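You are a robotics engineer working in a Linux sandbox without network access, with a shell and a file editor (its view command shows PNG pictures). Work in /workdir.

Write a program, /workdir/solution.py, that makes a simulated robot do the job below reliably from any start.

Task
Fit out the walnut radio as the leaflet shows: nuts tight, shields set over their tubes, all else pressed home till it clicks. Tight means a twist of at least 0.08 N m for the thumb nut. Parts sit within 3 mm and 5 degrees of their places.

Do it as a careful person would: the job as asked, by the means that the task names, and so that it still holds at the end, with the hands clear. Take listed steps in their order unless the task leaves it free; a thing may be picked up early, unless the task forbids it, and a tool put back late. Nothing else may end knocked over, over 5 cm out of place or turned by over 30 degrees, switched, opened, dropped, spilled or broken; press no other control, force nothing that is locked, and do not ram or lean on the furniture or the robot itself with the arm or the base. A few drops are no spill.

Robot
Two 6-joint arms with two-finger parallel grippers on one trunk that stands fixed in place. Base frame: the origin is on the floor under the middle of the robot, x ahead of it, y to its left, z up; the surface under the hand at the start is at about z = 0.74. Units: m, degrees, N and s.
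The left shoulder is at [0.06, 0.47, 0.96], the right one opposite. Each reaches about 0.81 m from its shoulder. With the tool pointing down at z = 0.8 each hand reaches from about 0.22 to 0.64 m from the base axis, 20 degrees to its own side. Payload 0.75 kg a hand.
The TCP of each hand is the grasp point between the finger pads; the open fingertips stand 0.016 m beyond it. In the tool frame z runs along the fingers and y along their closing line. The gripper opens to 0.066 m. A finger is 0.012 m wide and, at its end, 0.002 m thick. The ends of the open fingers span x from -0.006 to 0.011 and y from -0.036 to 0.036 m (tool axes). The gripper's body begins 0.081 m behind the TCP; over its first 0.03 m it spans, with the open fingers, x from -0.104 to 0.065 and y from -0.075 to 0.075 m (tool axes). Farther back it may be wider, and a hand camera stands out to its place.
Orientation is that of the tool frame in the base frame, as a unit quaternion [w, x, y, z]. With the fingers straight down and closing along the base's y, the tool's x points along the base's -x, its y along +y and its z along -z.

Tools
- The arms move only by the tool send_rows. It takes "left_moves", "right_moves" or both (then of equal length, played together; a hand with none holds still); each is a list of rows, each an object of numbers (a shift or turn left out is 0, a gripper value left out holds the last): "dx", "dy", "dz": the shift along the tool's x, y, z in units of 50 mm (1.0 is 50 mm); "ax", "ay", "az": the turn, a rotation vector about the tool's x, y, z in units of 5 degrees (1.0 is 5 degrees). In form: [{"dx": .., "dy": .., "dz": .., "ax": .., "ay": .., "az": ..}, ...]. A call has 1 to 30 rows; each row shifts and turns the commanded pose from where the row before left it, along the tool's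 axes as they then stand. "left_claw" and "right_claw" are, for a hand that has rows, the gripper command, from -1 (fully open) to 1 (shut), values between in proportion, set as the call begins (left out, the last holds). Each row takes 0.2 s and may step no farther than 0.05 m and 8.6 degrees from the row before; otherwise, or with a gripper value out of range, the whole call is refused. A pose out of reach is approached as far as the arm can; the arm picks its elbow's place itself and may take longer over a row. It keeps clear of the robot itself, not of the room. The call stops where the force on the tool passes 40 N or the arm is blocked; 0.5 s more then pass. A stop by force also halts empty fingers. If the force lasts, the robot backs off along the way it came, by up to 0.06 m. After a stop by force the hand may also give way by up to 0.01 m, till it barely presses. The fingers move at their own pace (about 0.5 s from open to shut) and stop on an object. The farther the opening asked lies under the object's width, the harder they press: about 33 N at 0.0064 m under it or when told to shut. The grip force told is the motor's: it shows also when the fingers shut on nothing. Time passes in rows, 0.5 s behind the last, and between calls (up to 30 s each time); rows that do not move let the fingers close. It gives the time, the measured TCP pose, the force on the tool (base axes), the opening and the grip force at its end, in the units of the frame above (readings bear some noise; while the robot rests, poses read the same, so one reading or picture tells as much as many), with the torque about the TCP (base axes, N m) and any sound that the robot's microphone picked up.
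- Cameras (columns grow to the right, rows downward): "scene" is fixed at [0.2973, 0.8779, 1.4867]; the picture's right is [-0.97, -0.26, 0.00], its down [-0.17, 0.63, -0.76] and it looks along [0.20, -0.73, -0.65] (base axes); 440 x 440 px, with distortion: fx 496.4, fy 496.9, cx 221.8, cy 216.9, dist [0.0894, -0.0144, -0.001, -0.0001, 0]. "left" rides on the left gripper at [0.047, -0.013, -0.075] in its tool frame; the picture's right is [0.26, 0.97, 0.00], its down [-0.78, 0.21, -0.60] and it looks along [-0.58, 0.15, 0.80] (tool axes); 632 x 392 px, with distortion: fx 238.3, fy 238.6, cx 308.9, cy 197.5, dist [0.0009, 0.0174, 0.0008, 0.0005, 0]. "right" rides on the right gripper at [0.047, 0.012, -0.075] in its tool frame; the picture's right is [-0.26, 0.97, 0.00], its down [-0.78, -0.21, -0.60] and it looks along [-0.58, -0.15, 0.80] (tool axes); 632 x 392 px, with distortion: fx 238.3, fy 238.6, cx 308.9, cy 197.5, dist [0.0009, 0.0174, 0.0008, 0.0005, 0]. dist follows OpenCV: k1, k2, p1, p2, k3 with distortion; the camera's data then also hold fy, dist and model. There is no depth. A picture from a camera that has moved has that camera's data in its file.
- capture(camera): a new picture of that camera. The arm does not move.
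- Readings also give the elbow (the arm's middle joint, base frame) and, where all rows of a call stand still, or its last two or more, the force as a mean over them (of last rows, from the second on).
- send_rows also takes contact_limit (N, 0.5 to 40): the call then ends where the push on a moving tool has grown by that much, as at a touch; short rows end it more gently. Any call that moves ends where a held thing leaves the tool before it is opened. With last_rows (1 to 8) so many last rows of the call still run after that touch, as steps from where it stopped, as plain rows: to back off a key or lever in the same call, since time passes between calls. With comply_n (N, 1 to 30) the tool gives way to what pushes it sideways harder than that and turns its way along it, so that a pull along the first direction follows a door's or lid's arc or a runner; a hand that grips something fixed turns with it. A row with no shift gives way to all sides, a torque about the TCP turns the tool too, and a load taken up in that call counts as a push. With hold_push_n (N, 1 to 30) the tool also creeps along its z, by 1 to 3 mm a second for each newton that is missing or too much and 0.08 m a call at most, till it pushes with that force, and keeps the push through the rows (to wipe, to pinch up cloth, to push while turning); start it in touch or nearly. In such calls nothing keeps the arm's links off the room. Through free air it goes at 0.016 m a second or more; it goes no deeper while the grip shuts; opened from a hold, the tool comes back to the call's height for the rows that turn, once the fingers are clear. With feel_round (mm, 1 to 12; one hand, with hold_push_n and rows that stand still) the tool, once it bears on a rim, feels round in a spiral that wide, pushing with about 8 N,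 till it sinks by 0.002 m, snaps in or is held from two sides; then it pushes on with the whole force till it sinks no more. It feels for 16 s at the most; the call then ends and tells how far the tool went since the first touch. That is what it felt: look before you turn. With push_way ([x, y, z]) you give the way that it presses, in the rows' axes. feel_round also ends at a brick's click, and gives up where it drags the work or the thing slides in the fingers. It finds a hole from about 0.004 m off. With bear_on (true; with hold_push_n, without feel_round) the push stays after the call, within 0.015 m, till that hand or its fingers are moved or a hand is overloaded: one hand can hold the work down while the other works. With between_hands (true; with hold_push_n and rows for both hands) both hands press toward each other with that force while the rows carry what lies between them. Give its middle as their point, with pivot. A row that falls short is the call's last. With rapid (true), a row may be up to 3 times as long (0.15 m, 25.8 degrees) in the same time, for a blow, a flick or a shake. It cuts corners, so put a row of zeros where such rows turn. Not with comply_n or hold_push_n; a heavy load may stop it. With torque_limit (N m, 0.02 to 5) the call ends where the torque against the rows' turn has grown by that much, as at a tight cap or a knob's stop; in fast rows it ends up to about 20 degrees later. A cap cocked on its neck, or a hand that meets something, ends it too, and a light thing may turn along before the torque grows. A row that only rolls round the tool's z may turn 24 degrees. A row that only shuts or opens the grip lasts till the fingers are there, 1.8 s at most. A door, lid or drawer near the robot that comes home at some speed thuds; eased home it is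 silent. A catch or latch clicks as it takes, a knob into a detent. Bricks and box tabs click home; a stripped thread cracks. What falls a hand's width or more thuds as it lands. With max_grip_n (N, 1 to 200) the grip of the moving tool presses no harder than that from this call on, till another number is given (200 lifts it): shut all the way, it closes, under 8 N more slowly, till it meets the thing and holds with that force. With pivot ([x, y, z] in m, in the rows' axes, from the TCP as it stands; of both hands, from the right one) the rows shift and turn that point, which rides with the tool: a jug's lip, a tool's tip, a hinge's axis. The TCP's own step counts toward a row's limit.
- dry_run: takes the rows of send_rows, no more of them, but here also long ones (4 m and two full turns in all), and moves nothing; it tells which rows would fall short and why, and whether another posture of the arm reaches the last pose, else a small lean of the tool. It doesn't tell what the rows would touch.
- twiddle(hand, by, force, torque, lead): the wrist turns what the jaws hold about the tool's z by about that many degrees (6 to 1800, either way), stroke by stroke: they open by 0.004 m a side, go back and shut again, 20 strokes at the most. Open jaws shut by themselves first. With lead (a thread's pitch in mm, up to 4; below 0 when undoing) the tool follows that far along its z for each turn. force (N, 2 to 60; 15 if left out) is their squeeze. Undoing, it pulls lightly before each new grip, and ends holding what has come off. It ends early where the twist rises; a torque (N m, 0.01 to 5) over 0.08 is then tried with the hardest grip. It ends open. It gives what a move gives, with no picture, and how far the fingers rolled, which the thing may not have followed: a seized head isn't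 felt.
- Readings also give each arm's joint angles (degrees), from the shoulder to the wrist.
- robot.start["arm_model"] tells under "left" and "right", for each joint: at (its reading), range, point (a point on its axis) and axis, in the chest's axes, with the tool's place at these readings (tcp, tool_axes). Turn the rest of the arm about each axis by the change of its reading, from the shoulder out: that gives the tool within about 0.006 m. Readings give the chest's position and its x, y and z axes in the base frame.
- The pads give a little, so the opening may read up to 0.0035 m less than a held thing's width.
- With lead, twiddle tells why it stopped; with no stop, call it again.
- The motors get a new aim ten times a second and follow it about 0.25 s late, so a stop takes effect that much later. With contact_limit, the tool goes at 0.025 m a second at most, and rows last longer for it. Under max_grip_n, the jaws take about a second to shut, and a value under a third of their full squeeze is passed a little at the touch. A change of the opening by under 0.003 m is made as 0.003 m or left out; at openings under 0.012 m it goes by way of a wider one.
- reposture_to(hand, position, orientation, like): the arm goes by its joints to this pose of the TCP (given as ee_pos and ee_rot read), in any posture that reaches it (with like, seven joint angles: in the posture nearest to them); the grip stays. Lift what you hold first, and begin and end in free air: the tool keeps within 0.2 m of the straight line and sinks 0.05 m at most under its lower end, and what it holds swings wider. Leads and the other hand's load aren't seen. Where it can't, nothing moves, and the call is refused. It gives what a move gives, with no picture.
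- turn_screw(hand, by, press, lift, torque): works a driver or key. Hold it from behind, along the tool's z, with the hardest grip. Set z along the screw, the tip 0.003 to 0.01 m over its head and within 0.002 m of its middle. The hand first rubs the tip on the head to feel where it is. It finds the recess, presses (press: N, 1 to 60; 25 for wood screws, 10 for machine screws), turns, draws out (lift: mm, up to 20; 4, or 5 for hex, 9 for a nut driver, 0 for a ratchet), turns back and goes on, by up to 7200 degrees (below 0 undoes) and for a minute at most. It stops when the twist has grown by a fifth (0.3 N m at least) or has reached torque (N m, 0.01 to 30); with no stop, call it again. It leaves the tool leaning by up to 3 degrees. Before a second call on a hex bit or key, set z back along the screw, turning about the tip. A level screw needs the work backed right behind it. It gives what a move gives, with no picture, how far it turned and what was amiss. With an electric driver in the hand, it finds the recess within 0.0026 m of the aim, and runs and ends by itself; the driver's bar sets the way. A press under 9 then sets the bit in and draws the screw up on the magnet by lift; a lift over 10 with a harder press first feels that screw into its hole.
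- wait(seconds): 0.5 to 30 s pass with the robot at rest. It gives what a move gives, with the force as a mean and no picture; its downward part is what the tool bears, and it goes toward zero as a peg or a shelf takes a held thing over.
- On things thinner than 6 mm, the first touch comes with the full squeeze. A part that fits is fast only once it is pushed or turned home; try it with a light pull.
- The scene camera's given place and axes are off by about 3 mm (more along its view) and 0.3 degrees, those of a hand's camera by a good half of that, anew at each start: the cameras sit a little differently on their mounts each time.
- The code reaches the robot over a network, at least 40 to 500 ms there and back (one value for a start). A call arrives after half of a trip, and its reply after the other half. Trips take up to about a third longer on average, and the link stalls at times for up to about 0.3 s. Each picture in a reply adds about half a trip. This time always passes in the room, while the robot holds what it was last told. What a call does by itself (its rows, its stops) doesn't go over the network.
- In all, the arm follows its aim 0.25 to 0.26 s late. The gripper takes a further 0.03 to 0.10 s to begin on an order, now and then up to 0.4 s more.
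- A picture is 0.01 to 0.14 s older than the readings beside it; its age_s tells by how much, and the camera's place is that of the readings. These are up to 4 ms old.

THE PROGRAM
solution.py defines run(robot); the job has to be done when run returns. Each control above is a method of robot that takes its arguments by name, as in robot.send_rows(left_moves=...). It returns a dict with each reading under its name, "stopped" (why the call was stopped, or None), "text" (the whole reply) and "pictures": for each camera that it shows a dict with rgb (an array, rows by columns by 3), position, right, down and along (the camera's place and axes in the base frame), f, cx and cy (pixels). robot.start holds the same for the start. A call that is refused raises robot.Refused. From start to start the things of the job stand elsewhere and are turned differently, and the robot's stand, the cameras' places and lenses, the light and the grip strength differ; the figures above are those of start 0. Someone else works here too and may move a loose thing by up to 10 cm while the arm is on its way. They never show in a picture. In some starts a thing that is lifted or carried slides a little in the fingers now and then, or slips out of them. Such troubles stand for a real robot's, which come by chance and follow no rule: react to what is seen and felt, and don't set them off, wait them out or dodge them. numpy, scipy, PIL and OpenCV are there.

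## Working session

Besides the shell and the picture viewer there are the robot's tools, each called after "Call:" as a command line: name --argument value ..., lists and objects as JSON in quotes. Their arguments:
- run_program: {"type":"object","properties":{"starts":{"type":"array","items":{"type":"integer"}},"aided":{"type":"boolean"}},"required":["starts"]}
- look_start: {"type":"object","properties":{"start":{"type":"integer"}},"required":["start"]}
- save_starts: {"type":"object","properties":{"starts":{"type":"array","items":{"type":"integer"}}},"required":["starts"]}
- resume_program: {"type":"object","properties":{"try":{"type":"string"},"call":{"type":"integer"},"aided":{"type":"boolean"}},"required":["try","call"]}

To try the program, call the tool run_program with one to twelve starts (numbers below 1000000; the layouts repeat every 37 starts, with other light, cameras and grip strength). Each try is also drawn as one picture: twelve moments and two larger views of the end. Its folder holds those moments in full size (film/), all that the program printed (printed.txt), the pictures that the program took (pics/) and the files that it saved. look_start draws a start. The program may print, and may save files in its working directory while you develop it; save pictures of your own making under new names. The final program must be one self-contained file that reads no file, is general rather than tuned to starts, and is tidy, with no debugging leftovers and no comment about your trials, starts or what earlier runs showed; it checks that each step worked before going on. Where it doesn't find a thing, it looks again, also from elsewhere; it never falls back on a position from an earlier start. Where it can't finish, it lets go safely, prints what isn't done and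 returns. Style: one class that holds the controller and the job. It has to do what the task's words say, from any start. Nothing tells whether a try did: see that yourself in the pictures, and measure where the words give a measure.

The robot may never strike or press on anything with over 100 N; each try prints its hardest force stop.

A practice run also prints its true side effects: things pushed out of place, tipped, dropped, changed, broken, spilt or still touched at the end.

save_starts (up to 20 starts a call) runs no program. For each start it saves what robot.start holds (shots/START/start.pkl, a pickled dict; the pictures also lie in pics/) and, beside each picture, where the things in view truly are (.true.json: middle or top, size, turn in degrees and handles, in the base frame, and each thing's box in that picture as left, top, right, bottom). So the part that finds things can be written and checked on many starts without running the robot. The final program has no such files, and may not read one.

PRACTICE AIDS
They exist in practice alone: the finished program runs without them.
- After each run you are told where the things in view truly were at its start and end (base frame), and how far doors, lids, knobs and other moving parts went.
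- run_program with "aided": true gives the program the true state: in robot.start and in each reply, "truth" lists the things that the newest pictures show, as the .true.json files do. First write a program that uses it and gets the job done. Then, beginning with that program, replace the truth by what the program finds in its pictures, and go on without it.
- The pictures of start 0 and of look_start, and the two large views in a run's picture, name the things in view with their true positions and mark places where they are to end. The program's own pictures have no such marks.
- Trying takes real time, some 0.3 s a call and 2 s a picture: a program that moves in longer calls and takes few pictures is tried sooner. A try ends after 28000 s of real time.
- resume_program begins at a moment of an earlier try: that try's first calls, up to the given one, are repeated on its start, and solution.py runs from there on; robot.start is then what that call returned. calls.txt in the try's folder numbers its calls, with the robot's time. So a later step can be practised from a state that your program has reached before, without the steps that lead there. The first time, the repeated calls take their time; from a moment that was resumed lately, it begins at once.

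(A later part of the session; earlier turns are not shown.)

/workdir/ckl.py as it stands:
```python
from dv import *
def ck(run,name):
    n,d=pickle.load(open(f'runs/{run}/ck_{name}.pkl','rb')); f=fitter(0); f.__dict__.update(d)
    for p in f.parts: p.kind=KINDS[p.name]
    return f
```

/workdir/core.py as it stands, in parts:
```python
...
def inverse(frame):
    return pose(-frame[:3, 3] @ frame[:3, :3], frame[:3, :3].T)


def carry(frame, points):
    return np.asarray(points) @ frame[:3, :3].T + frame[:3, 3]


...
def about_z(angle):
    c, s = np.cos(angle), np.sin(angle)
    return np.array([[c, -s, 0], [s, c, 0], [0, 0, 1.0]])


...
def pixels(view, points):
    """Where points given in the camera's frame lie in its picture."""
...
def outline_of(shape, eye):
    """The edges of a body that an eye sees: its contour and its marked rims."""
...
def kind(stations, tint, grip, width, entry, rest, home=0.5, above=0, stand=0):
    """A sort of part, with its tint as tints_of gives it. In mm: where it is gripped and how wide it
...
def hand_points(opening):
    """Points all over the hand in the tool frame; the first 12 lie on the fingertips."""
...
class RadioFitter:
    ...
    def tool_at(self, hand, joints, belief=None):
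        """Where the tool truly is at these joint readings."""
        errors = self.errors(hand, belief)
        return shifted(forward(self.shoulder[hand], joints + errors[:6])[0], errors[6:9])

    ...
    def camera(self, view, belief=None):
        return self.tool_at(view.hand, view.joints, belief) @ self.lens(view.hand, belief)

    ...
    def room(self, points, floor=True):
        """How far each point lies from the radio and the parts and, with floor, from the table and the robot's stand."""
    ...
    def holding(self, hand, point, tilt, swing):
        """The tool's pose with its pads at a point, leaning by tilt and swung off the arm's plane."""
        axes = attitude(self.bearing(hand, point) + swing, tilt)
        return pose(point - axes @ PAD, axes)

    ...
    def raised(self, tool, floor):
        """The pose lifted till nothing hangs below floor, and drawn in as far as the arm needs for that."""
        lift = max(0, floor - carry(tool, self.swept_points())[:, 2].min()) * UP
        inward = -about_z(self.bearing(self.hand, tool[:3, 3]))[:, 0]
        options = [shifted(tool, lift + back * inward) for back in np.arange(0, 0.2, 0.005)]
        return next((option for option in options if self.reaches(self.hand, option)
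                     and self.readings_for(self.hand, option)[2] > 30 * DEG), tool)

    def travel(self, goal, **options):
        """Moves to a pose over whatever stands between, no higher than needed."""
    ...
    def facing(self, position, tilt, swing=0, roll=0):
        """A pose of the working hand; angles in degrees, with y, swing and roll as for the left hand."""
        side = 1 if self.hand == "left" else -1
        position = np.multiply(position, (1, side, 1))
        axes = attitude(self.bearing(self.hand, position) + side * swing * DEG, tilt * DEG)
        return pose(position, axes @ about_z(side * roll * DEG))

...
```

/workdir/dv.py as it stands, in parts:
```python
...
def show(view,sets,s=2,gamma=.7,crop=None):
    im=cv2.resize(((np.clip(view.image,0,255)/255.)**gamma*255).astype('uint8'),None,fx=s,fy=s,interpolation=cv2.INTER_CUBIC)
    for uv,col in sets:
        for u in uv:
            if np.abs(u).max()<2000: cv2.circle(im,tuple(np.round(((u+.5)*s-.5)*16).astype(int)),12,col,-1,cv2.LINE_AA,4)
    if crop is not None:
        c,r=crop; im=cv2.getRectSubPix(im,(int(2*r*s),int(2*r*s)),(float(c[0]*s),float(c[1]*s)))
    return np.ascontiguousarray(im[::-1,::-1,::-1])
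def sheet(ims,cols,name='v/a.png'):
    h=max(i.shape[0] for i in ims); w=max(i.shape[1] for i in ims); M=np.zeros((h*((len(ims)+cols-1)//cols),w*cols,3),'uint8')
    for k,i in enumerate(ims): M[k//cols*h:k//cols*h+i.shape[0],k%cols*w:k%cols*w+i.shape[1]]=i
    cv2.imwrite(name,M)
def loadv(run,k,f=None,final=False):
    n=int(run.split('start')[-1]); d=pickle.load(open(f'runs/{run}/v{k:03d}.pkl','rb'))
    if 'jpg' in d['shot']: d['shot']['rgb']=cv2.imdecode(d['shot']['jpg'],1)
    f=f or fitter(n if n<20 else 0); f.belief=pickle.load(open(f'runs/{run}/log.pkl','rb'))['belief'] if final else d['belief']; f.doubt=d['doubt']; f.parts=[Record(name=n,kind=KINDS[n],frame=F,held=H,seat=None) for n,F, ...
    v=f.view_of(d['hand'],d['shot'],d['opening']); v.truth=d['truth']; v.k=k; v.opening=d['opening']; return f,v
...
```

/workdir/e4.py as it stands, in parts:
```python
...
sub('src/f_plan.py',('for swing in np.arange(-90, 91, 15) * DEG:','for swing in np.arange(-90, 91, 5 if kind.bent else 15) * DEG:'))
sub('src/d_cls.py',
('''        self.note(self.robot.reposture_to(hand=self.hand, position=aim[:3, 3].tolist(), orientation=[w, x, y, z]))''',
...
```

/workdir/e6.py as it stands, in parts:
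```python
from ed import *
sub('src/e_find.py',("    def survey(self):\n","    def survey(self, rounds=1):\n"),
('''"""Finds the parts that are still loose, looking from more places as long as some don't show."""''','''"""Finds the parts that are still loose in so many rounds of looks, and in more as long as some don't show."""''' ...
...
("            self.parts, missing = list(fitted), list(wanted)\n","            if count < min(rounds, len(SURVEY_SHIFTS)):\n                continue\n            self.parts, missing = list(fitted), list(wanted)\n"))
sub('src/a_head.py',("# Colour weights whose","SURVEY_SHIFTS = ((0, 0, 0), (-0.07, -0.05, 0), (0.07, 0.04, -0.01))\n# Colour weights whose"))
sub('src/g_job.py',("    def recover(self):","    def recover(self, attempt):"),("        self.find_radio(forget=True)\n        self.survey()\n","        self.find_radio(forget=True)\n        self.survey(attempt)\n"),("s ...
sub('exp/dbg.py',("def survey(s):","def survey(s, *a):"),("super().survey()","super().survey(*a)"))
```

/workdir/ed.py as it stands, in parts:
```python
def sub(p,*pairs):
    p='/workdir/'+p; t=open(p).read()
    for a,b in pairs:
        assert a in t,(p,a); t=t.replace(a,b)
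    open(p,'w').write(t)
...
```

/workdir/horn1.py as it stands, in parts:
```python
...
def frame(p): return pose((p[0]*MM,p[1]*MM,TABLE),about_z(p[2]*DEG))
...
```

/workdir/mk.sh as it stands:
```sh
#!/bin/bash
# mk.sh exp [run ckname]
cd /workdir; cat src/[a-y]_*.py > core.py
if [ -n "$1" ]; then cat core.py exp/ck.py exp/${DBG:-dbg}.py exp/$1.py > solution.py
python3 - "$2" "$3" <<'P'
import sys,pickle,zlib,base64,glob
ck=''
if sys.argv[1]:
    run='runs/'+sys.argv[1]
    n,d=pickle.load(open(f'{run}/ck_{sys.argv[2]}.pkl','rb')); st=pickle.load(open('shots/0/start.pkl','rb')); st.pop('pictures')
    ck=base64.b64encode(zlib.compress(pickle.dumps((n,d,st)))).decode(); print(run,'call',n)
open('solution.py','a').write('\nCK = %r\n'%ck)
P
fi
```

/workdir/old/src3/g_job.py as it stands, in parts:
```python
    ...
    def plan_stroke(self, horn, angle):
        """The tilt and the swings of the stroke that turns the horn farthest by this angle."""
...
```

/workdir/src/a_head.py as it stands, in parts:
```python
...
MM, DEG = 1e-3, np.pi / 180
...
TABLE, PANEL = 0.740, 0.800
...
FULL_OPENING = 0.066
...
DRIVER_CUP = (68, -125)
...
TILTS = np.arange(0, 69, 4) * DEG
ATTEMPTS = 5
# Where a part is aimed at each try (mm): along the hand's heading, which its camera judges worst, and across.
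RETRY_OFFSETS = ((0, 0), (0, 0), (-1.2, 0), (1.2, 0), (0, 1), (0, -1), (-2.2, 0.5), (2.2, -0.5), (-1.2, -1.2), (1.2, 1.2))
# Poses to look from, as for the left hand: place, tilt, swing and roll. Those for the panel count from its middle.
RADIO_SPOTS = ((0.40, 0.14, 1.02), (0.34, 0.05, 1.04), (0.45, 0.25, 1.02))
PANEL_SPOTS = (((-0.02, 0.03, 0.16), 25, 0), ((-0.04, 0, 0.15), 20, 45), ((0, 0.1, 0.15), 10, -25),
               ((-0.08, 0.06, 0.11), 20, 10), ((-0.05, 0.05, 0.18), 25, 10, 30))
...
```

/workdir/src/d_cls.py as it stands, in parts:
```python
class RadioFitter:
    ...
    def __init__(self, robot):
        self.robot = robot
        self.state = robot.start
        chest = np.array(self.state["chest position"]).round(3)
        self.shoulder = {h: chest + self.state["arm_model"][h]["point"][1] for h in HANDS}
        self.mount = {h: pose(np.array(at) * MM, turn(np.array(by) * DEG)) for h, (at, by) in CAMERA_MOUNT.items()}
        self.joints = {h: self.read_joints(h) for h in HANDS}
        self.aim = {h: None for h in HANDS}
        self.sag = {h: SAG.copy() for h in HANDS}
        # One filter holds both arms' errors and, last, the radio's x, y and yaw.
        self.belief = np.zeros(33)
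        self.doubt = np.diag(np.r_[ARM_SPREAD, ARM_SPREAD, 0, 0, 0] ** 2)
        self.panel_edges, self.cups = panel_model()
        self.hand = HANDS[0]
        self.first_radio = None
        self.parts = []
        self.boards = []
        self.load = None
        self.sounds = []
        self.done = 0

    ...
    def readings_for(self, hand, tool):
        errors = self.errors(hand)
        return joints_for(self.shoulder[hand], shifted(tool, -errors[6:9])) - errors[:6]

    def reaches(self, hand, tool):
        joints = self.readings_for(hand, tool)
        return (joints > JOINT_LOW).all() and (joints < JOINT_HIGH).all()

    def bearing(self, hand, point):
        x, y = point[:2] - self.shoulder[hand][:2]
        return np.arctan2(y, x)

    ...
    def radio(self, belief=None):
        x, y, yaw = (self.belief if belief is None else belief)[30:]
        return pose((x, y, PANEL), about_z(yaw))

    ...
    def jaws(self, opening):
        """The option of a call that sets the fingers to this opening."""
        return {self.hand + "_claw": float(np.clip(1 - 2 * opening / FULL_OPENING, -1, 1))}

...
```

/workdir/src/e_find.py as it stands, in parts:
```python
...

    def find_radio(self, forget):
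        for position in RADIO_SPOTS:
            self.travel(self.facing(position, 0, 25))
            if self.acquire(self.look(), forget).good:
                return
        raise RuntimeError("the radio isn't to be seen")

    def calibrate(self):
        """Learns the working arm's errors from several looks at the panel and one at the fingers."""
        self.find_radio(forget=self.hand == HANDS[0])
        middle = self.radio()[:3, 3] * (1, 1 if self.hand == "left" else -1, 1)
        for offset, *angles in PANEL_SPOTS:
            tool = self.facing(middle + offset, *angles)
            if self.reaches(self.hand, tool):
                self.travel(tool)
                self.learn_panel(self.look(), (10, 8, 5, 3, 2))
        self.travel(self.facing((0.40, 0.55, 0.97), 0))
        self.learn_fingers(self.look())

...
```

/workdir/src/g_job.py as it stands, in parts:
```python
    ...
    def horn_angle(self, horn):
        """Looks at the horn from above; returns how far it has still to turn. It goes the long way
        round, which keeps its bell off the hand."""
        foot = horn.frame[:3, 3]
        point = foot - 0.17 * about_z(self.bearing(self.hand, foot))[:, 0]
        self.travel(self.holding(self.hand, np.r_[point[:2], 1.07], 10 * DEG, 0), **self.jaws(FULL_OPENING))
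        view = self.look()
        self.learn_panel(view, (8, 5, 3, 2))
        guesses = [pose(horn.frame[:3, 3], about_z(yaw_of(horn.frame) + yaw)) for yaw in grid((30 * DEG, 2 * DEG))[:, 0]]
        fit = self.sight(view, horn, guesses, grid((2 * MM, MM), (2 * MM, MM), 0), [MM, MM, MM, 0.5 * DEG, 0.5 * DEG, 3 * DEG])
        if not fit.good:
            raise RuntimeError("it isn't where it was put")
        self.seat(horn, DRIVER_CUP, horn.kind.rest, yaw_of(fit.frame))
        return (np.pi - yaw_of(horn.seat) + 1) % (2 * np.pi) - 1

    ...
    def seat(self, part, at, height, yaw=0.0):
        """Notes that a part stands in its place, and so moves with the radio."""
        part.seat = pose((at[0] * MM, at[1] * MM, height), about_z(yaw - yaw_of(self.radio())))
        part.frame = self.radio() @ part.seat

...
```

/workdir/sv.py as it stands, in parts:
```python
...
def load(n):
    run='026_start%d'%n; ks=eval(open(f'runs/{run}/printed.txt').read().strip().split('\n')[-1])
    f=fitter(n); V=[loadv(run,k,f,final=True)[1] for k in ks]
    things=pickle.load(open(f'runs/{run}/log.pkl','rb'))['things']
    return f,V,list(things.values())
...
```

```bash
cd /workdir; sed -n '/STEP 16/,$p' runs/036_start16/log.txt | cut -c1-210
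```

```text
 762 STEP 16 horn (68, -125) t=1730
 762 TAKE horn right [ 696. -209.  746.] cost 9.6 tilt 52 swing -35 rise 0
 763  anchor [0.9 0.6 2.5] [ -6 -29 -37  10   6  -3]
 765  v203 horn  w0.96 sc0.60 sh0.71 d[-3.5 -0.1  1.6] lean[ 0.5 -1.4] yaw -51.8
 767  v204 horn  w0.88 sc0.54 sh0.66 d[-1.2  0.6  0.3] lean[ 0.7 -1.7] yaw -51.7
 769    dq [ 11  -5  -6  37  12 -19] [ -5  18  -2 -15  -2  10]
 770    dq [ -7  -6  -4  74  22 -71] [ -1  21  -1 -23  -7  17]
 770  settled in 2 [-0.7  1.2  0.4] [-0.6 -1.1 -0.4]
 773  v205 horn HELD w0.80 sc0.52 sh0.53 d[ 0.8 -0.8  0.1] lean[ 0.3 -0.9] yaw -51.1 | w0.81 sc0.53 sh0.56 d[ 0.8 -0.8  0.1] lean[ 0.3 -0.8] yaw -51.1
 775  v206 horn HELD w0.75 sc0.46 sh0.57 d[ 0.1  0.1 -0.1] lean[0.6 0.7] yaw -16.7 | w0.79 sc0.50 sh0.60 d[ 0.8  0.2 -0.4] lean[0.6 0.8] yaw -15.7
 777  v207 horn HELD w0.76 sc0.48 sh0.57 d[ 0.3 -0.1 -0.1] lean[ 0.5 -0.1] yaw -16.9 | w0.80 sc0.50 sh0.62 d[ 0.8  0.  -0.4] lean[0.4 0. ] yaw -16.5
 779  v208 horn HELD w0.79 sc0.50 sh0.60 d[ 0.1 -0.   0. ] lean[ 0.  -0.1] yaw -16.9 | w0.81 sc0.51 sh0.62 d[ 0.6  0.  -0.1] lean[-0.1 -0. ] yaw -16.9
 779  panel v208 False 0.68 n17 tool shift [0. 0. 0.]
 780    dq [  0 -11 -11 -24  25  24] [  1  21  -6 -40  -8  24]
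 781    dq [-5  4 -2  8 31  1] [  4  19  -5 -41 -16  24]
 782    dq [ 11   7 -17  10  21 -23] [ -2  16   2 -42 -21  27]
 783    dq [-16  15  22 -25 -46  42] [  6   8  -7 -38 -10  21]
 784    dq [ -4  -3  40 -30  -3   7] [  8  10 -23 -34  -9  20]
 785    dq [ 12   8 -49  42  37 -28] [  2   6  -3 -40 -18  24]
 786    dq [  4   1  50 -62 -64  58] [  0   6 -23 -33  -6  17]
 786  settled in 7 [ 0.7 -0.6  2.1] [ 0.1 -1.5 -0.9] [-0.7  0.7 -0.1] [ 1.1 -0.9 -2.4] [-0.2 -1.8 -2.2] [-0.6  1.6  1.6] [-0.5  0.7 -2.1]
 787  pushed 0.1 [ 1.4  0.2 44.7 -0.7 -0.5] F[3 4 3] T-0.10 w19.3 g33
 788  pushed 0.1 [-0.4 -0.3 44.9 -0.3 -0.8] F[-6 -7  2] T0.02 w19.1 g32
 788 LOWER horn [0. 0.] False
 788 ## miss horn
 790  v209 horn HELD w0.64 sc0.40 sh0.52 d[-0.2  0.3 -0.1] lean[-0.2 -0.3] yaw -16.7 | w0.80 sc0.50 sh0.59 d[ 2.1  1.1 -0.1] lean[-2.7 -1.4] yaw -16.0
 790 ## slid v209 horn -0,1,-3
 790  panel v209 False 0.61 n17 tool shift [0. 0. 0.]
 791    dq [  0 -11  -8  14  16 -10] [  0  22 -37 -37 -10  21]
 791  settled in 1 [-0.  -0.   1.5]
 792  pushed 0.1 [ 0.8  0.8 45.2 -0.5 -0.3] F[7 8 0] T-0.07 w19.3 g33
 793  pushed 0.1 [ 1.1 -0.4 44.2 -0.3 -0.6] F[-8 -8  1] T0.04 w19.3 g33
 793 LOWER horn [0. 0.] False
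 793 ## miss horn
 795  v210 horn HELD w0.72 sc0.47 sh0.52 d[-0.1 -0.1  0.2] lean[-0.6  0.3] yaw -16.3 | w0.74 sc0.47 sh0.58 d[1.2 0.3 0.1] lean[-2.1 -0.2] yaw -16.6
 795  panel v210 False 0.58 n18 tool shift [0. 0. 0.]
 796    dq [  4   1 -10 -61 -48  85] [  2  18 -33 -27  -4  13]
 797    dq [  5  -1  -8  59  -1 -55] [  0  18 -29 -34  -4  20]
 798    dq [  0   9 -26   0  26  28] [  0  14 -19 -34 -10  16]
 798  settled in 3 [1.5 1.7 2.3] [-1.2  1.5  0.1] [ 0.3 -0.1  0.3]
 799  pushed 0.1 [-1.  -0.4 46.2 -0.3 -0.2] F[10  9  1] T-0.07 w19.3 g33
 800  pushed 0.1 [-0.2  0.  45.8 -0.7 -0.5] F[-2 -4  3] T0.04 w19.3 g33
 800 LOWER horn [-1.2  0. ] False
 800 ## miss horn
 802  v211 horn HELD w0.74 sc0.46 sh0.56 d[ 0.  -0.1 -0. ] lean[ 0.3 -0.1] yaw -16.2 | w0.77 sc0.47 sh0.62 d[-0.8 -0.4  0. ] lean[1.5 0.4] yaw -16.3
 802  panel v211 False 0.59 n19 tool shift [0. 0. 0.]
 803    dq [ -9  26 -34   9   4 -16] [  7  20 -21 -35  -8  16]
 804    dq [ -2  26   9 -13 -20  31] [  8   7 -25 -33  -3  11]
 805    dq [  2  29 -13 -47  13  56] [  8  -7 -19 -26  -7   3]
 806    dq [ -2  19  19   1 -32 -12] [  8 -16 -27 -26   2   5]
 807    dq [ -4  13 -13  -5   5 -14] [ 11 -23 -21 -25   0   7]
 807  settled in 5 [ 1.2 -0.3 -0.8] [-0.  -0.2 -3.4] [ 0.5 -0.8 -2.3] [-0.3  0.1 -3.2] [ 0.6 -0.5 -0.7]
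 808  pushed 0.1 [ 1.7  0.8 44.7 -0.5 -0.4] F[12 10 -2] T-0.09 w19.3 g33
 809  pushed 0.1 [ 1.2 -0.1 45.  -0.4 -0.4] F[-3 -1  1] T0.04 w19.3 g33
 809 LOWER horn [1.2 0. ] False
 809 ## miss horn
 811 ## TROUBLE 811 horn: it won't go into its place
 812  anchor [-0.2  0.2 -0. ] [0 0 0 0 0 0]
 814  v212 horn HELD w0.78 sc0.49 sh0.64 d[-0.  0.  0.] lean[0.8 0.7] yaw -6.1 | w0.83 sc0.52 sh0.69 d[ 0.2  0.1 -0.1] lean[0.8 0.8] yaw -5.5
 816  v213 horn HELD w0.74 sc0.46 sh0.61 d[-0. -0.  0.] lean[ 0.3 -0.1] yaw -5.9 | w0.74 sc0.46 sh0.63 d[ 0.3  0.1 -0.1] lean[ 0.1 -0.1] yaw -6.1
 818  v214 horn HELD w0.77 sc0.48 sh0.62 d[ 0.  0. -0.] lean[-0.3 -0.3] yaw -6.0 | w0.79 sc0.49 sh0.64 d[-0.1 -0.  -0.1] lean[-0.  -0.1] yaw -5.5
 818  panel v214 False 0.68 n15 tool shift [0. 0. 0.]
 819    dq [  1 -30  41  -9  -6  26] [  3  16 -40   0   7  -8]
 820    dq [ -1  -2 -10   0   2  -1] [  3  16 -36   1   6  -8]
 820  settled in 2 [-0.8 -0.5  0.8] [0.4 0.2 1. ]
 821  pushed 0.1 [ 2.3  0.9 43.6 -0.6 -0.4] F[11 10  0] T-0.05 w19.3 g33
 822  pushed 0.1 [ 0.4 -0.3 38.7  0.2 -0.3] F[-1 -1 -1] T-0.01 w19.3 g34
 822 LOWER horn [1.2 0. ] True
 823  pushed 0.3 [ 0.7  0.4 32.6 -0.1 -0.2] F[2 1 1] T-0.04 w19.3 g33
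 824  v215 horn HELD w0.58 sc0.37 sh0.41 d[-0.2 -0.2 -0.1] lean[-0.6 -0.2] yaw -5.8 | w0.63 sc0.39 sh0.49 d[ 2.5  1.1 -0. ] lean[-3.8 -2. ] yaw -5.0
 825  pushed 2 [ 0.9 -0.  31.2 -0.7 -0.3] F[-2 -2  2] T0.03 w19.3 g33
 827 ## TROUBLE 827 horn: it is out of reach
 828  anchor [0.4 0.1 0.7] [0 0 0 0 0 0]
 830  panel v216 False 0.92 n69 tool shift [0. 0. 0.]
 832  panel v217 True 0.89 n76 tool shift [ 9.5 22.8 -0. ]
 832 ## survey v218-217 17 0s
 832 ## TROUBLE 832 horn: it is out of reach
 833  anchor [0.1 0.1 0.4] [0 0 0 0 0 0]
 835  panel v218 True 0.89 n100 tool shift [ 4.6 -0.9 -0. ]
 835 ## survey v219-218 17 0s
 835 ## TROUBLE 835 horn: it is out of reach
 836  anchor [-0.1 -0.   0.1] [0 0 0 0 0 0]
 838  panel v219 True 0.92 n80 tool shift [ 4.4 -1.2 -0. ]
 838 ## survey v220-219 17 0s
 838 ## TROUBLE 838 horn: it is out of reach
 838 ## GAVE UP the horn can't be fitted
```

```bash
cd /workdir; grep -h "TRUE" runs/036_start*/log.txt | awk '{print}' | grep "horn"; sed -n '/STEP 13/,/STEP 15/p' runs/036_start13/log.txt | grep -v dq | cut -c1-200 | grep -B14 -A10 "miss knob" | head -70
```

```text
 622  v172 knob  w1.07 sc0.60 sh0.89 d[-2.2  2.7 -1. ] lean[0.1 0. ]
 624  v173 knob  w1.06 sc0.61 sh0.83 d[0.2 0.  0.3] lean[0.1 0.1]
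 626  settled in 1 [ 0.2 -0.2 -0.7]
 629  v174 knob HELD w1.03 sc0.52 sh0.86 d[0.1 0.1 1. ] lean[1.2 0.3] | w1.03 sc0.53 sh0.91 d[0.1 0.1 0.9] lean[1.4 0.6]
 631  v175 knob HELD w0.97 sc0.52 sh0.93 d[-0.1 -0.   0.2] lean[-0.3 -0.3] | w1.01 sc0.53 sh0.95 d[-0.3 -0.2  0.5] lean[-0.3  0.2]
 631  panel v175 True 0.83 n246 tool shift [-0.3 -0.4  0. ]
 633  v176 knob HELD w0.91 sc0.48 sh0.86 d[-0.1 -0.1  0.1] lean[-0.1 -0.1] | w0.93 sc0.49 sh0.88 d[-0.2 -0.4  0.3] lean[-0.1  0.5]
 633  panel v176 True 0.88 n187 tool shift [ 0.1  0.1 -0. ]
 635  v177 knob HELD w0.82 sc0.41 sh0.76 d[-0.  -0.1  0.1] lean[-0.3 -0. ] | w0.82 sc0.41 sh0.76 d[-0.2 -0.3  0.2] lean[-0.4 -0. ]
 635  panel v177 True 0.84 n167 tool shift [ 0.1  0.  -0. ]
 640  settled in 5 [-0.7 -0.2 -2.6] [ 0.1  0.6 -2.4] [ 0.7  0.7 -1.2] [-1.2 -0.2 -2.3] [ 0.3 -0.1 -1.7]
 641  pushed 0.1 [-0.3  0.3  8.7 -0.2 -0.4] F[4 3 1] T-0.03 w24.5 g33
 642  pushed 0.1 [-0.3  0.4  9.3 -0.4 -0.5] F[-4 -3  0] T0.01 w24.5 g33
 642 LOWER knob [0. 0.] False
 642 ## miss knob
 644  v178 knob HELD w0.88 sc0.45 sh0.81 d[-0.1 -0.1  0.1] lean[-0.1  0. ] | w0.88 sc0.45 sh0.78 d[-0.2 -0.2  0.2] lean[-0.1  0. ]
 644  panel v178 True 0.82 n164 tool shift [ 0.   0.1 -0. ]
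 645  settled in 1 [ 0.2 -0.1  1.4]
 646  pushed 0.1 [ 0.7 -0.5 11.7 -0.4 -0.2] F[1 1 2] T0.00 w24.5 g33
 647  pushed 0.1 [-0.4  0.3 10.2 -0.6 -0.5] F[ 0 -1  0] T-0.01 w24.5 g33
 647 LOWER knob [0. 0.] False
 647 ## miss knob
 649  v179 knob HELD w0.86 sc0.44 sh0.74 d[-0.  0.  0.] lean[0.1 0.3] | w0.89 sc0.47 sh0.77 d[-0.1 -0.1  0.1] lean[0.2 1.1]
 649  panel v179 True 0.82 n164 tool shift [-0. -0. -0.]
 651  settled in 2 [-0.2  0.7 -0.2] [-0.3 -0.1  0.4]
 652  pushed 0.1 [-0.3  0.3 10.8 -0.4 -0.6] F[3 4 2] T0.04 w24.5 g33
 653  pushed 0.1 [-0.2  0.   9.6 -0.6 -0.8] F[4 5 1] T-0.03 w24.5 g33
 653 LOWER knob [-1.2  0. ] False
 653 ## miss knob
 655  v180 knob HELD w0.85 sc0.43 sh0.76 d[ 0.  -0.   0.1] lean[ 0.1 -0. ] | w0.85 sc0.43 sh0.76 d[ 0.  -0.1  0.1] lean[-0.2 -0.1]
 655  panel v180 True 0.85 n170 tool shift [ 0. -0.  0.]
 657  settled in 2 [-0.4  0.8  3.2] [-0.1  0.5 -0.6]
 658  pushed 0.1 [ 1.4  2.3 12.3 -0.4 -0.6] F[1 1 9] T0.01 w24.5 g33
 659  pushed 0.1 [ 0.5  0.4  7.7 -0.1 -0.4] F[-6 -6  0] T0.01 w24.5 g33
 659 LOWER knob [1.2 0. ] True
 660  pushed 0.3 [ 1.   1.3  6.2 -0.2 -0.5] F[-3 -5  3] T-0.02 w24.5 g33
 661  pushed 5 [-0.1  0.6  2.  -0.1  0. ] F[1 0 6] T0.01 w24.5 g33
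 662  v181 knob HELD w0.95 sc0.55 sh0.80 d[-0.  -0.1 -0.1] lean[0. 0.] | w1.04 sc0.57 sh0.88 d[-0.2 -0.2  0. ] lean[0.8 0.8]
 663  pushed 8 [ 0.5  1.1  1.8 -0.2 -0.3] F[ 1  1 12] T0.02 w24.5 g33
```

```bash
cd /workdir; cat > t24.py <<'E'
from dv import *
import sys
np.set_printoptions(precision=1,suppress=True)
ims=[]
for run,k in (('036_start16',206),('036_start16',208),('036_start16',214),('036_start13',207),('036_start6',192),('036_start17',203)):
    f,v=loadv(run,k); C=inverse(f.camera(v)); T=f.tool_at(v.hand,v.joints)
    d=[p for p in f.parts if p.name=='driver'][0]; sets=[]
    for p,F,c in ((d,d.frame,(255,0,0)),(f.load,T@f.load.held,(0,255,0))):
        e=outline_of(p.kind.shape,inverse(C@F)[:3,3]); sets.append((pixels(v,carry(C@F,e[::2,:3])),c))
    ims.append(show(v,sets,s=2.5,crop=(pixels(v,carry(C@d.frame,(0,0,.045))),85)))
sheet(ims,3)
E
python3 t24.py
```

```text
(no output)
```

View /workdir/v/a.png

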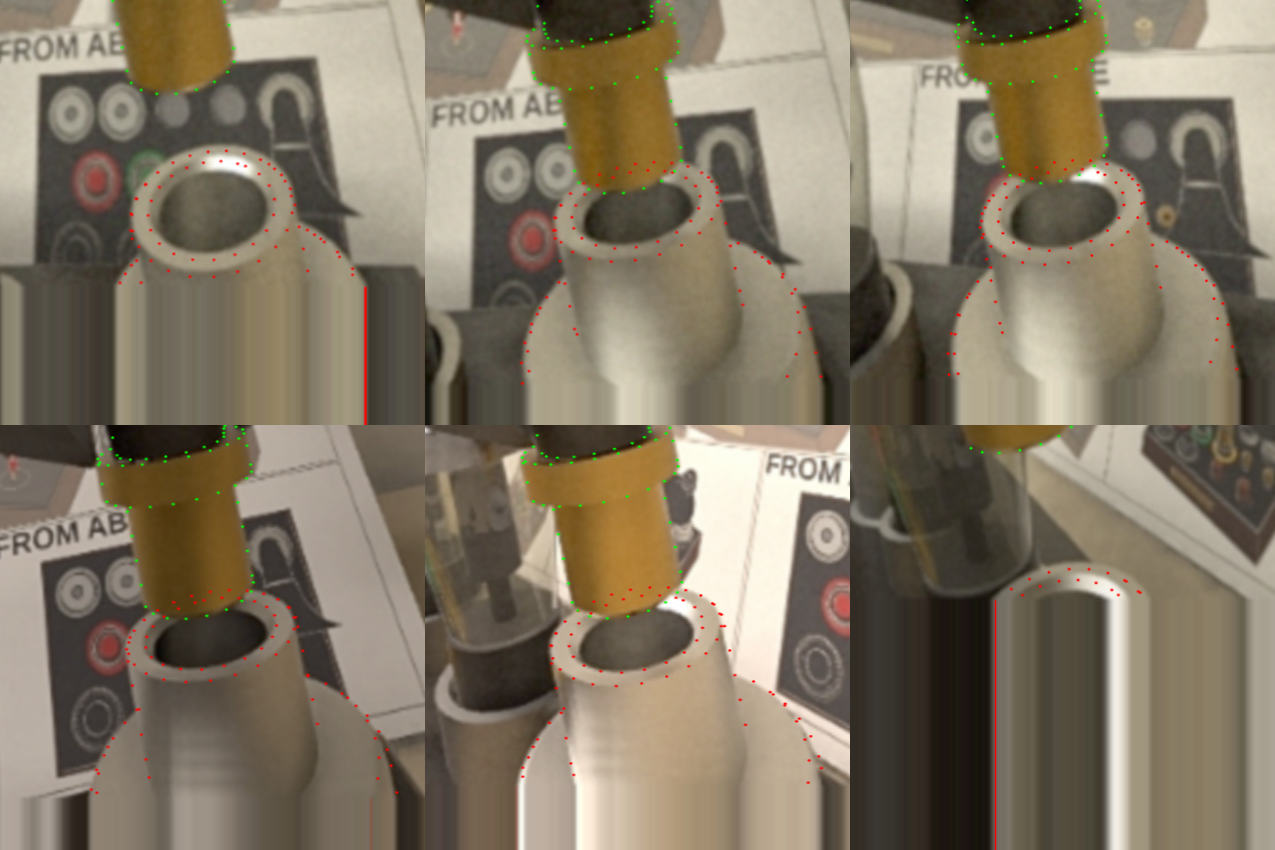

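```bash
cd /workdir; grep -n -B12 -A10 "left the tool" runs/036_start16/log.txt | grep -v "search\|dq" | cut -c1-220 | head -40; sed -n '163,168p' runs/036_start16/calls.txt | cut -c1-250; grep -n -B12 -A10 "left the tool" runs/035_start17/log.txt | grep -v "search\|dq" | cut -c1-220 | head -40; cat sl.py; grep -l "left the tool" runs/*/log.txt runs/*/printed.txt
```

```text
98- 154 INSPECT nut 8.8
99- 155  panel v38 True 0.59 n189 tool shift [-0.   0.1 -0. ]
100- 155  v38 nut  w1.11 sc0.66 sh0.81 d[-0.   0.1  0.4] lean[-0.6  0.2]
101- 155 INSPECT nut 8.8
102- 156 TRUE nut [-2. -0.  8.] 61.0
103- 156 STEP 1 nut (-2, -138) t=495
104- 156 TAKE nut right [ 543. -266.  740.] cost 1.7 tilt 28 swing -45 rise 0
105- 158  anchor [0.1 0.1 0.3] [ -8 -19  11   3  -4   5]
106- 160  v40 nut  w1.27 sc0.71 sh0.99 d[-3.8 -2.3 -2. ] lean[ 0.1 -0. ]
107- 162  v41 nut  w1.15 sc0.67 sh0.89 d[-0.   0.3  0.4] lean[ 0.1 -0. ]
109- 164  settled in 1 [0.6 0.  1. ]
110: 166 >> stopped in row 8 (right hand): the held thing left the tool; the commanded pose is now the measured one
111: 166 ## >> 166 stopped in row 8 (right hand): the held thing left the tool;
112- 167  anchor [-0.1 -0.1  0. ] [ -6  13  -4   9   8 -12]
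113- 167 ## TROUBLE 167 nut: stopped in row 8 (right hand): the held thing left the 
114- 168  anchor [ 0.3  0.7 -0. ] [0 0 0 0 0 0]
115- 170  panel v42 True 0.87 n514 tool shift [-0.8 -1.7  0.3]
163 512.6 s send_rows
164 514.2 s send_rows
165 515.6 s send_rows
166 518.0 s send_rows
167 518.8 s reposture_to
168 519.6 s reposture_to
95- 147 INSPECT nut 8.0
96- 148 TRUE nut [-0.8 -0.4  8. ] 54.0
97- 148 STEP 1 nut (-2, -138) t=470
98- 148 TAKE nut right [ 468. -380.  740.] cost 0.0 tilt 4 swing 0 rise 0
99- 149  anchor [0.4 0.7 2.6] [  -9   43 -102    8   61  -10]
100- 151  v42 nut  w1.22 sc0.69 sh0.97 d[-0.8  2.5 -0.6] lean[0. 0.]
101- 153  v43 nut  w1.19 sc0.70 sh0.92 d[-0.1  0.   0.1] lean[0.1 0. ]
106- 158  settled in 4 [4.2 0.6 2.6] [3.3 0.6 1.6] [1.4 0.8 1.3] [0.6 0.2 0.3]
107: 160 >> stopped in row 5 (right hand): the held thing left the tool; the commanded pose is now the measured one
108: 160 ## >> 160 stopped in row 5 (right hand): the held thing left the tool;
109- 161  anchor [0. 0. 0.] [-6 19  3 12 20 -8]
110- 161 ## TROUBLE 161 nut: stopped in row 5 (right hand): the held thing left the 
111- 162  anchor [-0.7  0.1 -0.1] [0 0 0 0 0 0]
112- 164  panel v44 True 0.86 n564 tool shift [ 2.3 -0.9  0. ]
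from dv import *
import sys
np.set_printoptions(precision=1,suppress=True)
for run in sys.argv[1:]:
    f=fitter(0); last=None; out=[]; n=0
    for p in sorted(glob.glob(f'runs/{run}/v*.pkl')):
        d=pickle.load(open(p,'rb')); L=[x for x in d['ps'] if x[2] is not None]
        if not L: last=None; continue
        name,_,H=L[0]; f.belief=d['belief']; shot=d['shot']; axes=Rotation.from_matrix(np.array([shot["right"], shot["down"], shot["along"]]).T).as_matrix()
        tool=f.tool_at(d['hand'],joints_for(f.shoulder[d['hand']],pose(shot["position"], axes) @ inverse(f.mount[d['hand']])))
        c=carry(tool@H,KINDS[name].shape.middle); T=[x for x in d['truth'] if x['name'].endswith(name)]; R=[x for x in d['truth'] if 'walnut' in x['name']]
        if not T or not R: continue
        T=min(T,key=lambda x:np.linalg.norm(np.array(x['centre'])-c)); off=np.array(R[0]['centre'])[:2]-f.belief[30:32]
        q=carry(inverse(tool),np.array(T['centre'])-(*off,0))*1e3; w=carry(inverse(f.radio()),c); near=abs(w[0])<.12 and abs(w[1])<.18
        if last is not None and near and last[1]:
            n+=1
            if np.linalg.norm(q-last[0])>2.2: out.append('%s %s %s'%(p[-8:-4],name,q-last[0]))
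        last=(q,near)
    print(run,n,'; '.join(out))
runs/027_start12/log.txt
runs/033_start2/log.txt
runs/035_start17/log.txt
runs/036_start16/log.txt
runs/013_start1/printed.txt
runs/027_start12/printed.txt
runs/033_start2/printed.txt
runs/035_start17/printed.txt
runs/036_start16/printed.txt
```

```bash
cd /workdir; for r in 027_start12 033_start2; do grep -B8 -A5 "left the tool" runs/$r/log.txt | grep -v "search\|dq" | cut -c1-200 | head -16; echo; done; grep -B3 -A2 "left the tool" runs/013_start1/printed.txt | cut -c1-200 | head; sed -n '115,128p' runs/036_start16/log.txt | grep "nut" | cut -c1-200;  grep -H "TROUBLE" runs/03[3-6]*/log.txt | cut -c6-110
```

```text
 160  pushed 0.1 [-3.   0.7 12.7 -0.1  0. ] F[-7 -3  0] T0.02 w17.2 g33
 160 LOWER nut [0. 0.] True
 161  pushed 0.3 [-1.7 -0.2 10.9  0.   0. ] F[-8 -6  0] T0.00 w17.2 g33
 164 SCREW right 29.999999999999996 55.0
 166  panel v38 False 0.22 n98 tool shift [0. 0. 0.]
 169  pads [ 2.6 -4.8 16.6] F[-7 -9  5] T0.12 w13.2 g19
 171  pads [  4.5 -11.5  12.4] F[-5 -8  3] T0.08 w0.0 g1
 173  pads [  6.7 -15.9  11.5] F[ -6 -10   3] T0.07 w0.0 g0
 175 >> stopped in row 7 (right hand): the held thing left the tool; the commanded pose is now the measured one
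 175 ## >> 175 stopped in row 7 (right hand): the held thing left the tool;
 176  pads [-1.6 10.3 16.5] F[2 2 1] T0.07 w0.0 g26
 179  pads [ 7.1 -7.8 16.8] F[-3 -7  3] T0.06 w0.0 g26
 181  pads [ 7.  -7.9 17.3] F[-3 -7  4] T0.08 w0.0 g0
 183  pads [ 6.4 -5.5 19.4] F[-4 -7  4] T0.12 w0.0 g0
 185 >> stopped in row 4 (right hand): the held thing left the tool; the commanded pose is now the measured one
 185 ## >> 185 stopped in row 4 (right hand): the held thing left the tool;

 609  pushed 2 [ 0.6  1.1  0.8  0.1 -0.1] F[-1 -2  8] T0.00 w24.9 g32
 612  panel v166 True 0.83 n225 tool shift [-0.   0.1 -0. ]
 612  v166 knob  sc0.56 sh0.70 n62 d[-0.1  0.2  0. ] lean[ 0.5 -0.2]
 612 INSPECT knob 1.0
 613 TRUE knob [-1.7 -0.5  1. ] 58.0
 613 STEP 14 knob (-64, -110) t=1591
 615  panel v168 True 0.75 n102 tool shift [-0.   0.2 -0. ]
 617  settled in 1 [ 0.  -0.8 -0.8]
 619 >> stopped in row 12 (right hand): the held thing left the tool; the commanded pose is now the measured one
 619 ## >> 619 stopped in row 12 (right hand): the held thing left the tool
 620  pads [-29.2   2.8   8.2] F[-1  0  0] T0.00 w0.0 g25
 625  panel v169 True 0.81 n345 tool shift [-1.7 -0.2  0. ]
 625 ## drawn [-3.2 -3.1] -1.2
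 627  panel v170 True 0.78 n105 tool shift [ 1.1 -0.3 -0. ]
 629  settled in 1 [-0.3  0.1 -0.9]
 631  pads [-9.1 -3.8 10.8] F[18 13 -6] T-0.04 w5.7 g32

  z 3 [-0.79  1.1  23.01 -0.12 -0.05] radio True 0.79 197 F[-5 -5  1] w17.6 g31
  z 3 [-0.58  1.27 23.36 -0.08 -0.2 ] radio True 0.79 207 F[-4 -4  0] w17.6 g31
CK nut 92
   >> the right tool went since the first touch: [0.0082, 0.0082, -0.0002] | stopped in row 2 (right hand): the held thing left the tool; the commanded pose is now the measured one
  felt [11.62 12.02 14.77 -1.7  -1.75] F[4 4 0] w0.0 g24
  inhand 36 0.13 3 grip [ 5.59 -0.15 11.45] base [ 9.85 -0.31 19.94] axis [-26.61   0.95] [0.81 0.24 0.63 1.48 1.49]
 195  search nut 0.48(0.537,-0.269)
 195 TAKE nut right [ 537. -269.  740.] cost 1.7 tilt 28 swing -45 rise 0
033_start14/log.txt: 269 ## TROUBLE 269 tube: it is out of reach
033_start2/log.txt: 497 ## TROUBLE 497 dial: it isn't where it was seen
033_start2/log.txt: 660 ## TROUBLE 660 knob: no hand can bring it to its place
033_start7/log.txt: 310 ## TROUBLE 310 tube: it didn't click
033_start7/log.txt: 358 ## TROUBLE 358 tube: it didn't click
033_start7/log.txt: 408 ## TROUBLE 408 tube: it didn't click
033_start7/log.txt: 455 ## TROUBLE 455 tube: it didn't click
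033_start7/log.txt: 503 ## TROUBLE 503 tube: it didn't click
034_start15/log.txt: 590 ## TROUBLE 590 dial: it isn't where it was seen
034_start15/log.txt: 674 ## TROUBLE 674 dial: it won't go into its place
034_start15/log.txt: 828 ## TROUBLE 828 horn: no hand can bring it to its place
034_start15/log.txt: 858 ## TROUBLE 858 horn: no hand can bring it to its place
034_start15/log.txt: 886 ## TROUBLE 886 horn: no hand can bring it to its place
034_start15/log.txt: 916 ## TROUBLE 916 horn: no hand can bring it to its place
034_start15/log.txt: 944 ## TROUBLE 944 horn: no hand can bring it to its place
034_start5/log.txt: 498 ## TROUBLE 498 green coil: something is in the way
034_start7/log.txt: 302 ## TROUBLE 302 tube: it didn't click
034_start7/log.txt: 636 ## TROUBLE 636 knob: something is in the way
035_start15/log.txt:  54 ## TROUBLE 54 nut: it isn't where it was seen
035_start17/log.txt: 161 ## TROUBLE 161 nut: stopped in row 5 (right hand): the held thing left the 
035_start17/log.txt: 598 ## TROUBLE 598 dial: it isn't where it was seen
035_start17/log.txt: 725 ## TROUBLE 725 dial: it isn't to be seen
035_start17/log.txt: 803 ## TROUBLE 803 dial: it isn't to be seen
035_start17/log.txt: 881 ## TROUBLE 881 dial: it isn't to be seen
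035_start17/log.txt: 959 ## TROUBLE 959 dial: it isn't to be seen
035_start17/log.txt:1037 ## TROUBLE 1037 dial: it isn't to be seen
035_start4/log.txt:  58 ## TROUBLE 58 nut: it isn't where it was seen
035_start8/log.txt: 628 ## TROUBLE 628 knob: something is in the way
035_start8/log.txt: 775 ## TROUBLE 775 horn: it won't go into its place
036_start10/log.txt: 175 ## TROUBLE 175 nut: it isn't where it was seen
036_start13/log.txt: 159 ## TROUBLE 159 nut: it isn't where it was seen
036_start16/log.txt: 167 ## TROUBLE 167 nut: stopped in row 8 (right hand): the held thing left the 
036_start16/log.txt: 811 ## TROUBLE 811 horn: it won't go into its place
036_start16/log.txt: 827 ## TROUBLE 827 horn: it is out of reach
036_start16/log.txt: 832 ## TROUBLE 832 horn: it is out of reach
036_start16/log.txt: 835 ## TROUBLE 835 horn: it is out of reach
036_start16/log.txt: 838 ## TROUBLE 838 horn: it is out of reach
036_start17/log.txt:  60 ## TROUBLE 60 nut: it isn't where it was seen
```

```bash
cd /workdir; cat > e7.py <<'E'
from ed import *
sub('src/a_head.py',("ATTEMPTS = 5","ATTEMPTS = 7"),
("RADIO_SPOTS = ((0.40, 0.14, 1.02), (0.34, 0.05, 1.04), (0.45, 0.25, 1.02))","RADIO_SPOTS = ((-0.12, 0.14, 0.22), (-0.18, 0.05, 0.24), (-0.07, 0.25, 0.22))"),
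("Those for the panel count from its middle.","Those for the radio count from its panel's middle."))
sub('src/d_cls.py',("        self.belief = np.zeros(33)\n","        self.belief = np.r_[np.zeros(30), 0.52, 0, 0]\n"))
sub('src/e_find.py',("""    def find_radio(self, forget):
        for position in RADIO_SPOTS:
            self.travel(self.facing(position, 0, 25))
""","""    def beside_radio(self, offset, *angles):
        return self.facing(self.radio()[:3, 3] * (1, 1 if self.hand == "left" else -1, 1) + offset, *angles)

    def find_radio(self, forget):
        for offset in RADIO_SPOTS:
            self.travel(self.raised(self.beside_radio(offset, 0, 25), PANEL))
"""),("""        middle = self.radio()[:3, 3] * (1, 1 if self.hand == "left" else -1, 1)
        for offset, *angles in PANEL_SPOTS:
            tool = self.facing(middle + offset, *angles)
""","""        for spot in PANEL_SPOTS:
            tool = self.beside_radio(*spot)
"""))
sub('src/g_job.py',("self.travel(self.holding(self.hand, np.r_[point[:2], 1.07], 10 * DEG, 0), **self.jaws(FULL_OPENING))","self.travel(self.raised(self.holding(self.hand, np.r_[point[:2], 1.07], 10 * DEG, 0), PANEL), **self.jaws(FULL_OPENING))"))
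E
python3 e7.py; ./mk.sh f1; cat > t25.py <<'E'
from ckl import *
for run in ('036_start16','036_start12','035_start8'):
    f=ck(run,'16'); f.hand='right'; h=[p for p in f.parts if p.name=='horn'][0]
    for yaw in (-20,60,120,170):
        f.seat(h,DRIVER_CUP,h.kind.rest,yaw*DEG); foot=h.frame[:3,3]; point = foot - 0.17 * about_z(f.bearing(f.hand, foot))[:, 0]
        T=f.holding(f.hand, np.r_[point[:2], 1.07], 10 * DEG, 0); R=f.raised(T,PANEL)
        print(run,yaw,(R-T)[:3,3].round(3),f.reaches('right',R),(f.readings_for('right',R)/DEG).round(),np.degrees(f.plan_stroke(h,(180-yaw)*DEG)).round(),
         [round(f.room(carry(f.raised(f.beside_radio(o,0,25),PANEL),hand_points(.066))).min(),3) for o in RADIO_SPOTS])
E
python3 t25.py
```

```text
036_start16 -20 [-0.008 -0.007  0.   ] True [ 39.  37.  30.   6. 102.   3.] [ 55. -35.  35.] [np.float64(0.187), np.float64(0.194), np.float64(0.211)]
036_start16 60 [-0.008 -0.007  0.   ] True [ 39.  37.  30.   6. 102.   3.] [ 55. -35.  35.] [np.float64(0.187), np.float64(0.194), np.float64(0.211)]
036_start16 120 [-0.008 -0.007  0.   ] True [ 39.  37.  30.   6. 102.   3.] [ 55. -25.  35.] [np.float64(0.187), np.float64(0.194), np.float64(0.211)]
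036_start16 170 [-0.008 -0.007  0.   ] True [ 39.  37.  30.   6. 102.   3.] [55. 25. 35.] [np.float64(0.187), np.float64(0.194), np.float64(0.211)]
036_start12 -20 [0. 0. 0.] True [ 35.  34.  36.   1. 100.  -2.] [ 50. -40.  45.] [np.float64(0.205), np.float64(0.194), np.float64(0.208)]
036_start12 60 [0. 0. 0.] True [ 35.  34.  36.   1. 100.  -2.] [ 50. -40.  45.] [np.float64(0.205), np.float64(0.194), np.float64(0.208)]
036_start12 120 [0. 0. 0.] True [ 35.  34.  36.   1. 100.  -2.] [ 50. -15.  45.] [np.float64(0.205), np.float64(0.194), np.float64(0.208)]
036_start12 170 [0. 0. 0.] True [ 35.  34.  36.   1. 100.  -2.] [55. 30. 40.] [np.float64(0.205), np.float64(0.194), np.float64(0.208)]
035_start8 -20 [0. 0. 0.] True [38.  8. 77.  2. 83.  0.] [ 30. -65.  80.] [np.float64(0.174), np.float64(0.194), np.float64(0.206)]
035_start8 60 [0. 0. 0.] True [38.  8. 77.  2. 83.  0.] [ 40. -50.  70.] [np.float64(0.174), np.float64(0.194), np.float64(0.206)]
035_start8 120 [0. 0. 0.] True [38.  8. 77.  2. 83.  0.] [40. 20. 80.] [np.float64(0.174), np.float64(0.194), np.float64(0.206)]
035_start8 170 [0. 0. 0.] True [38.  8. 77.  2. 83.  0.] [40. 60. 70.] [np.float64(0.058), np.float64(0.194), np.float64(0.063)]
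```

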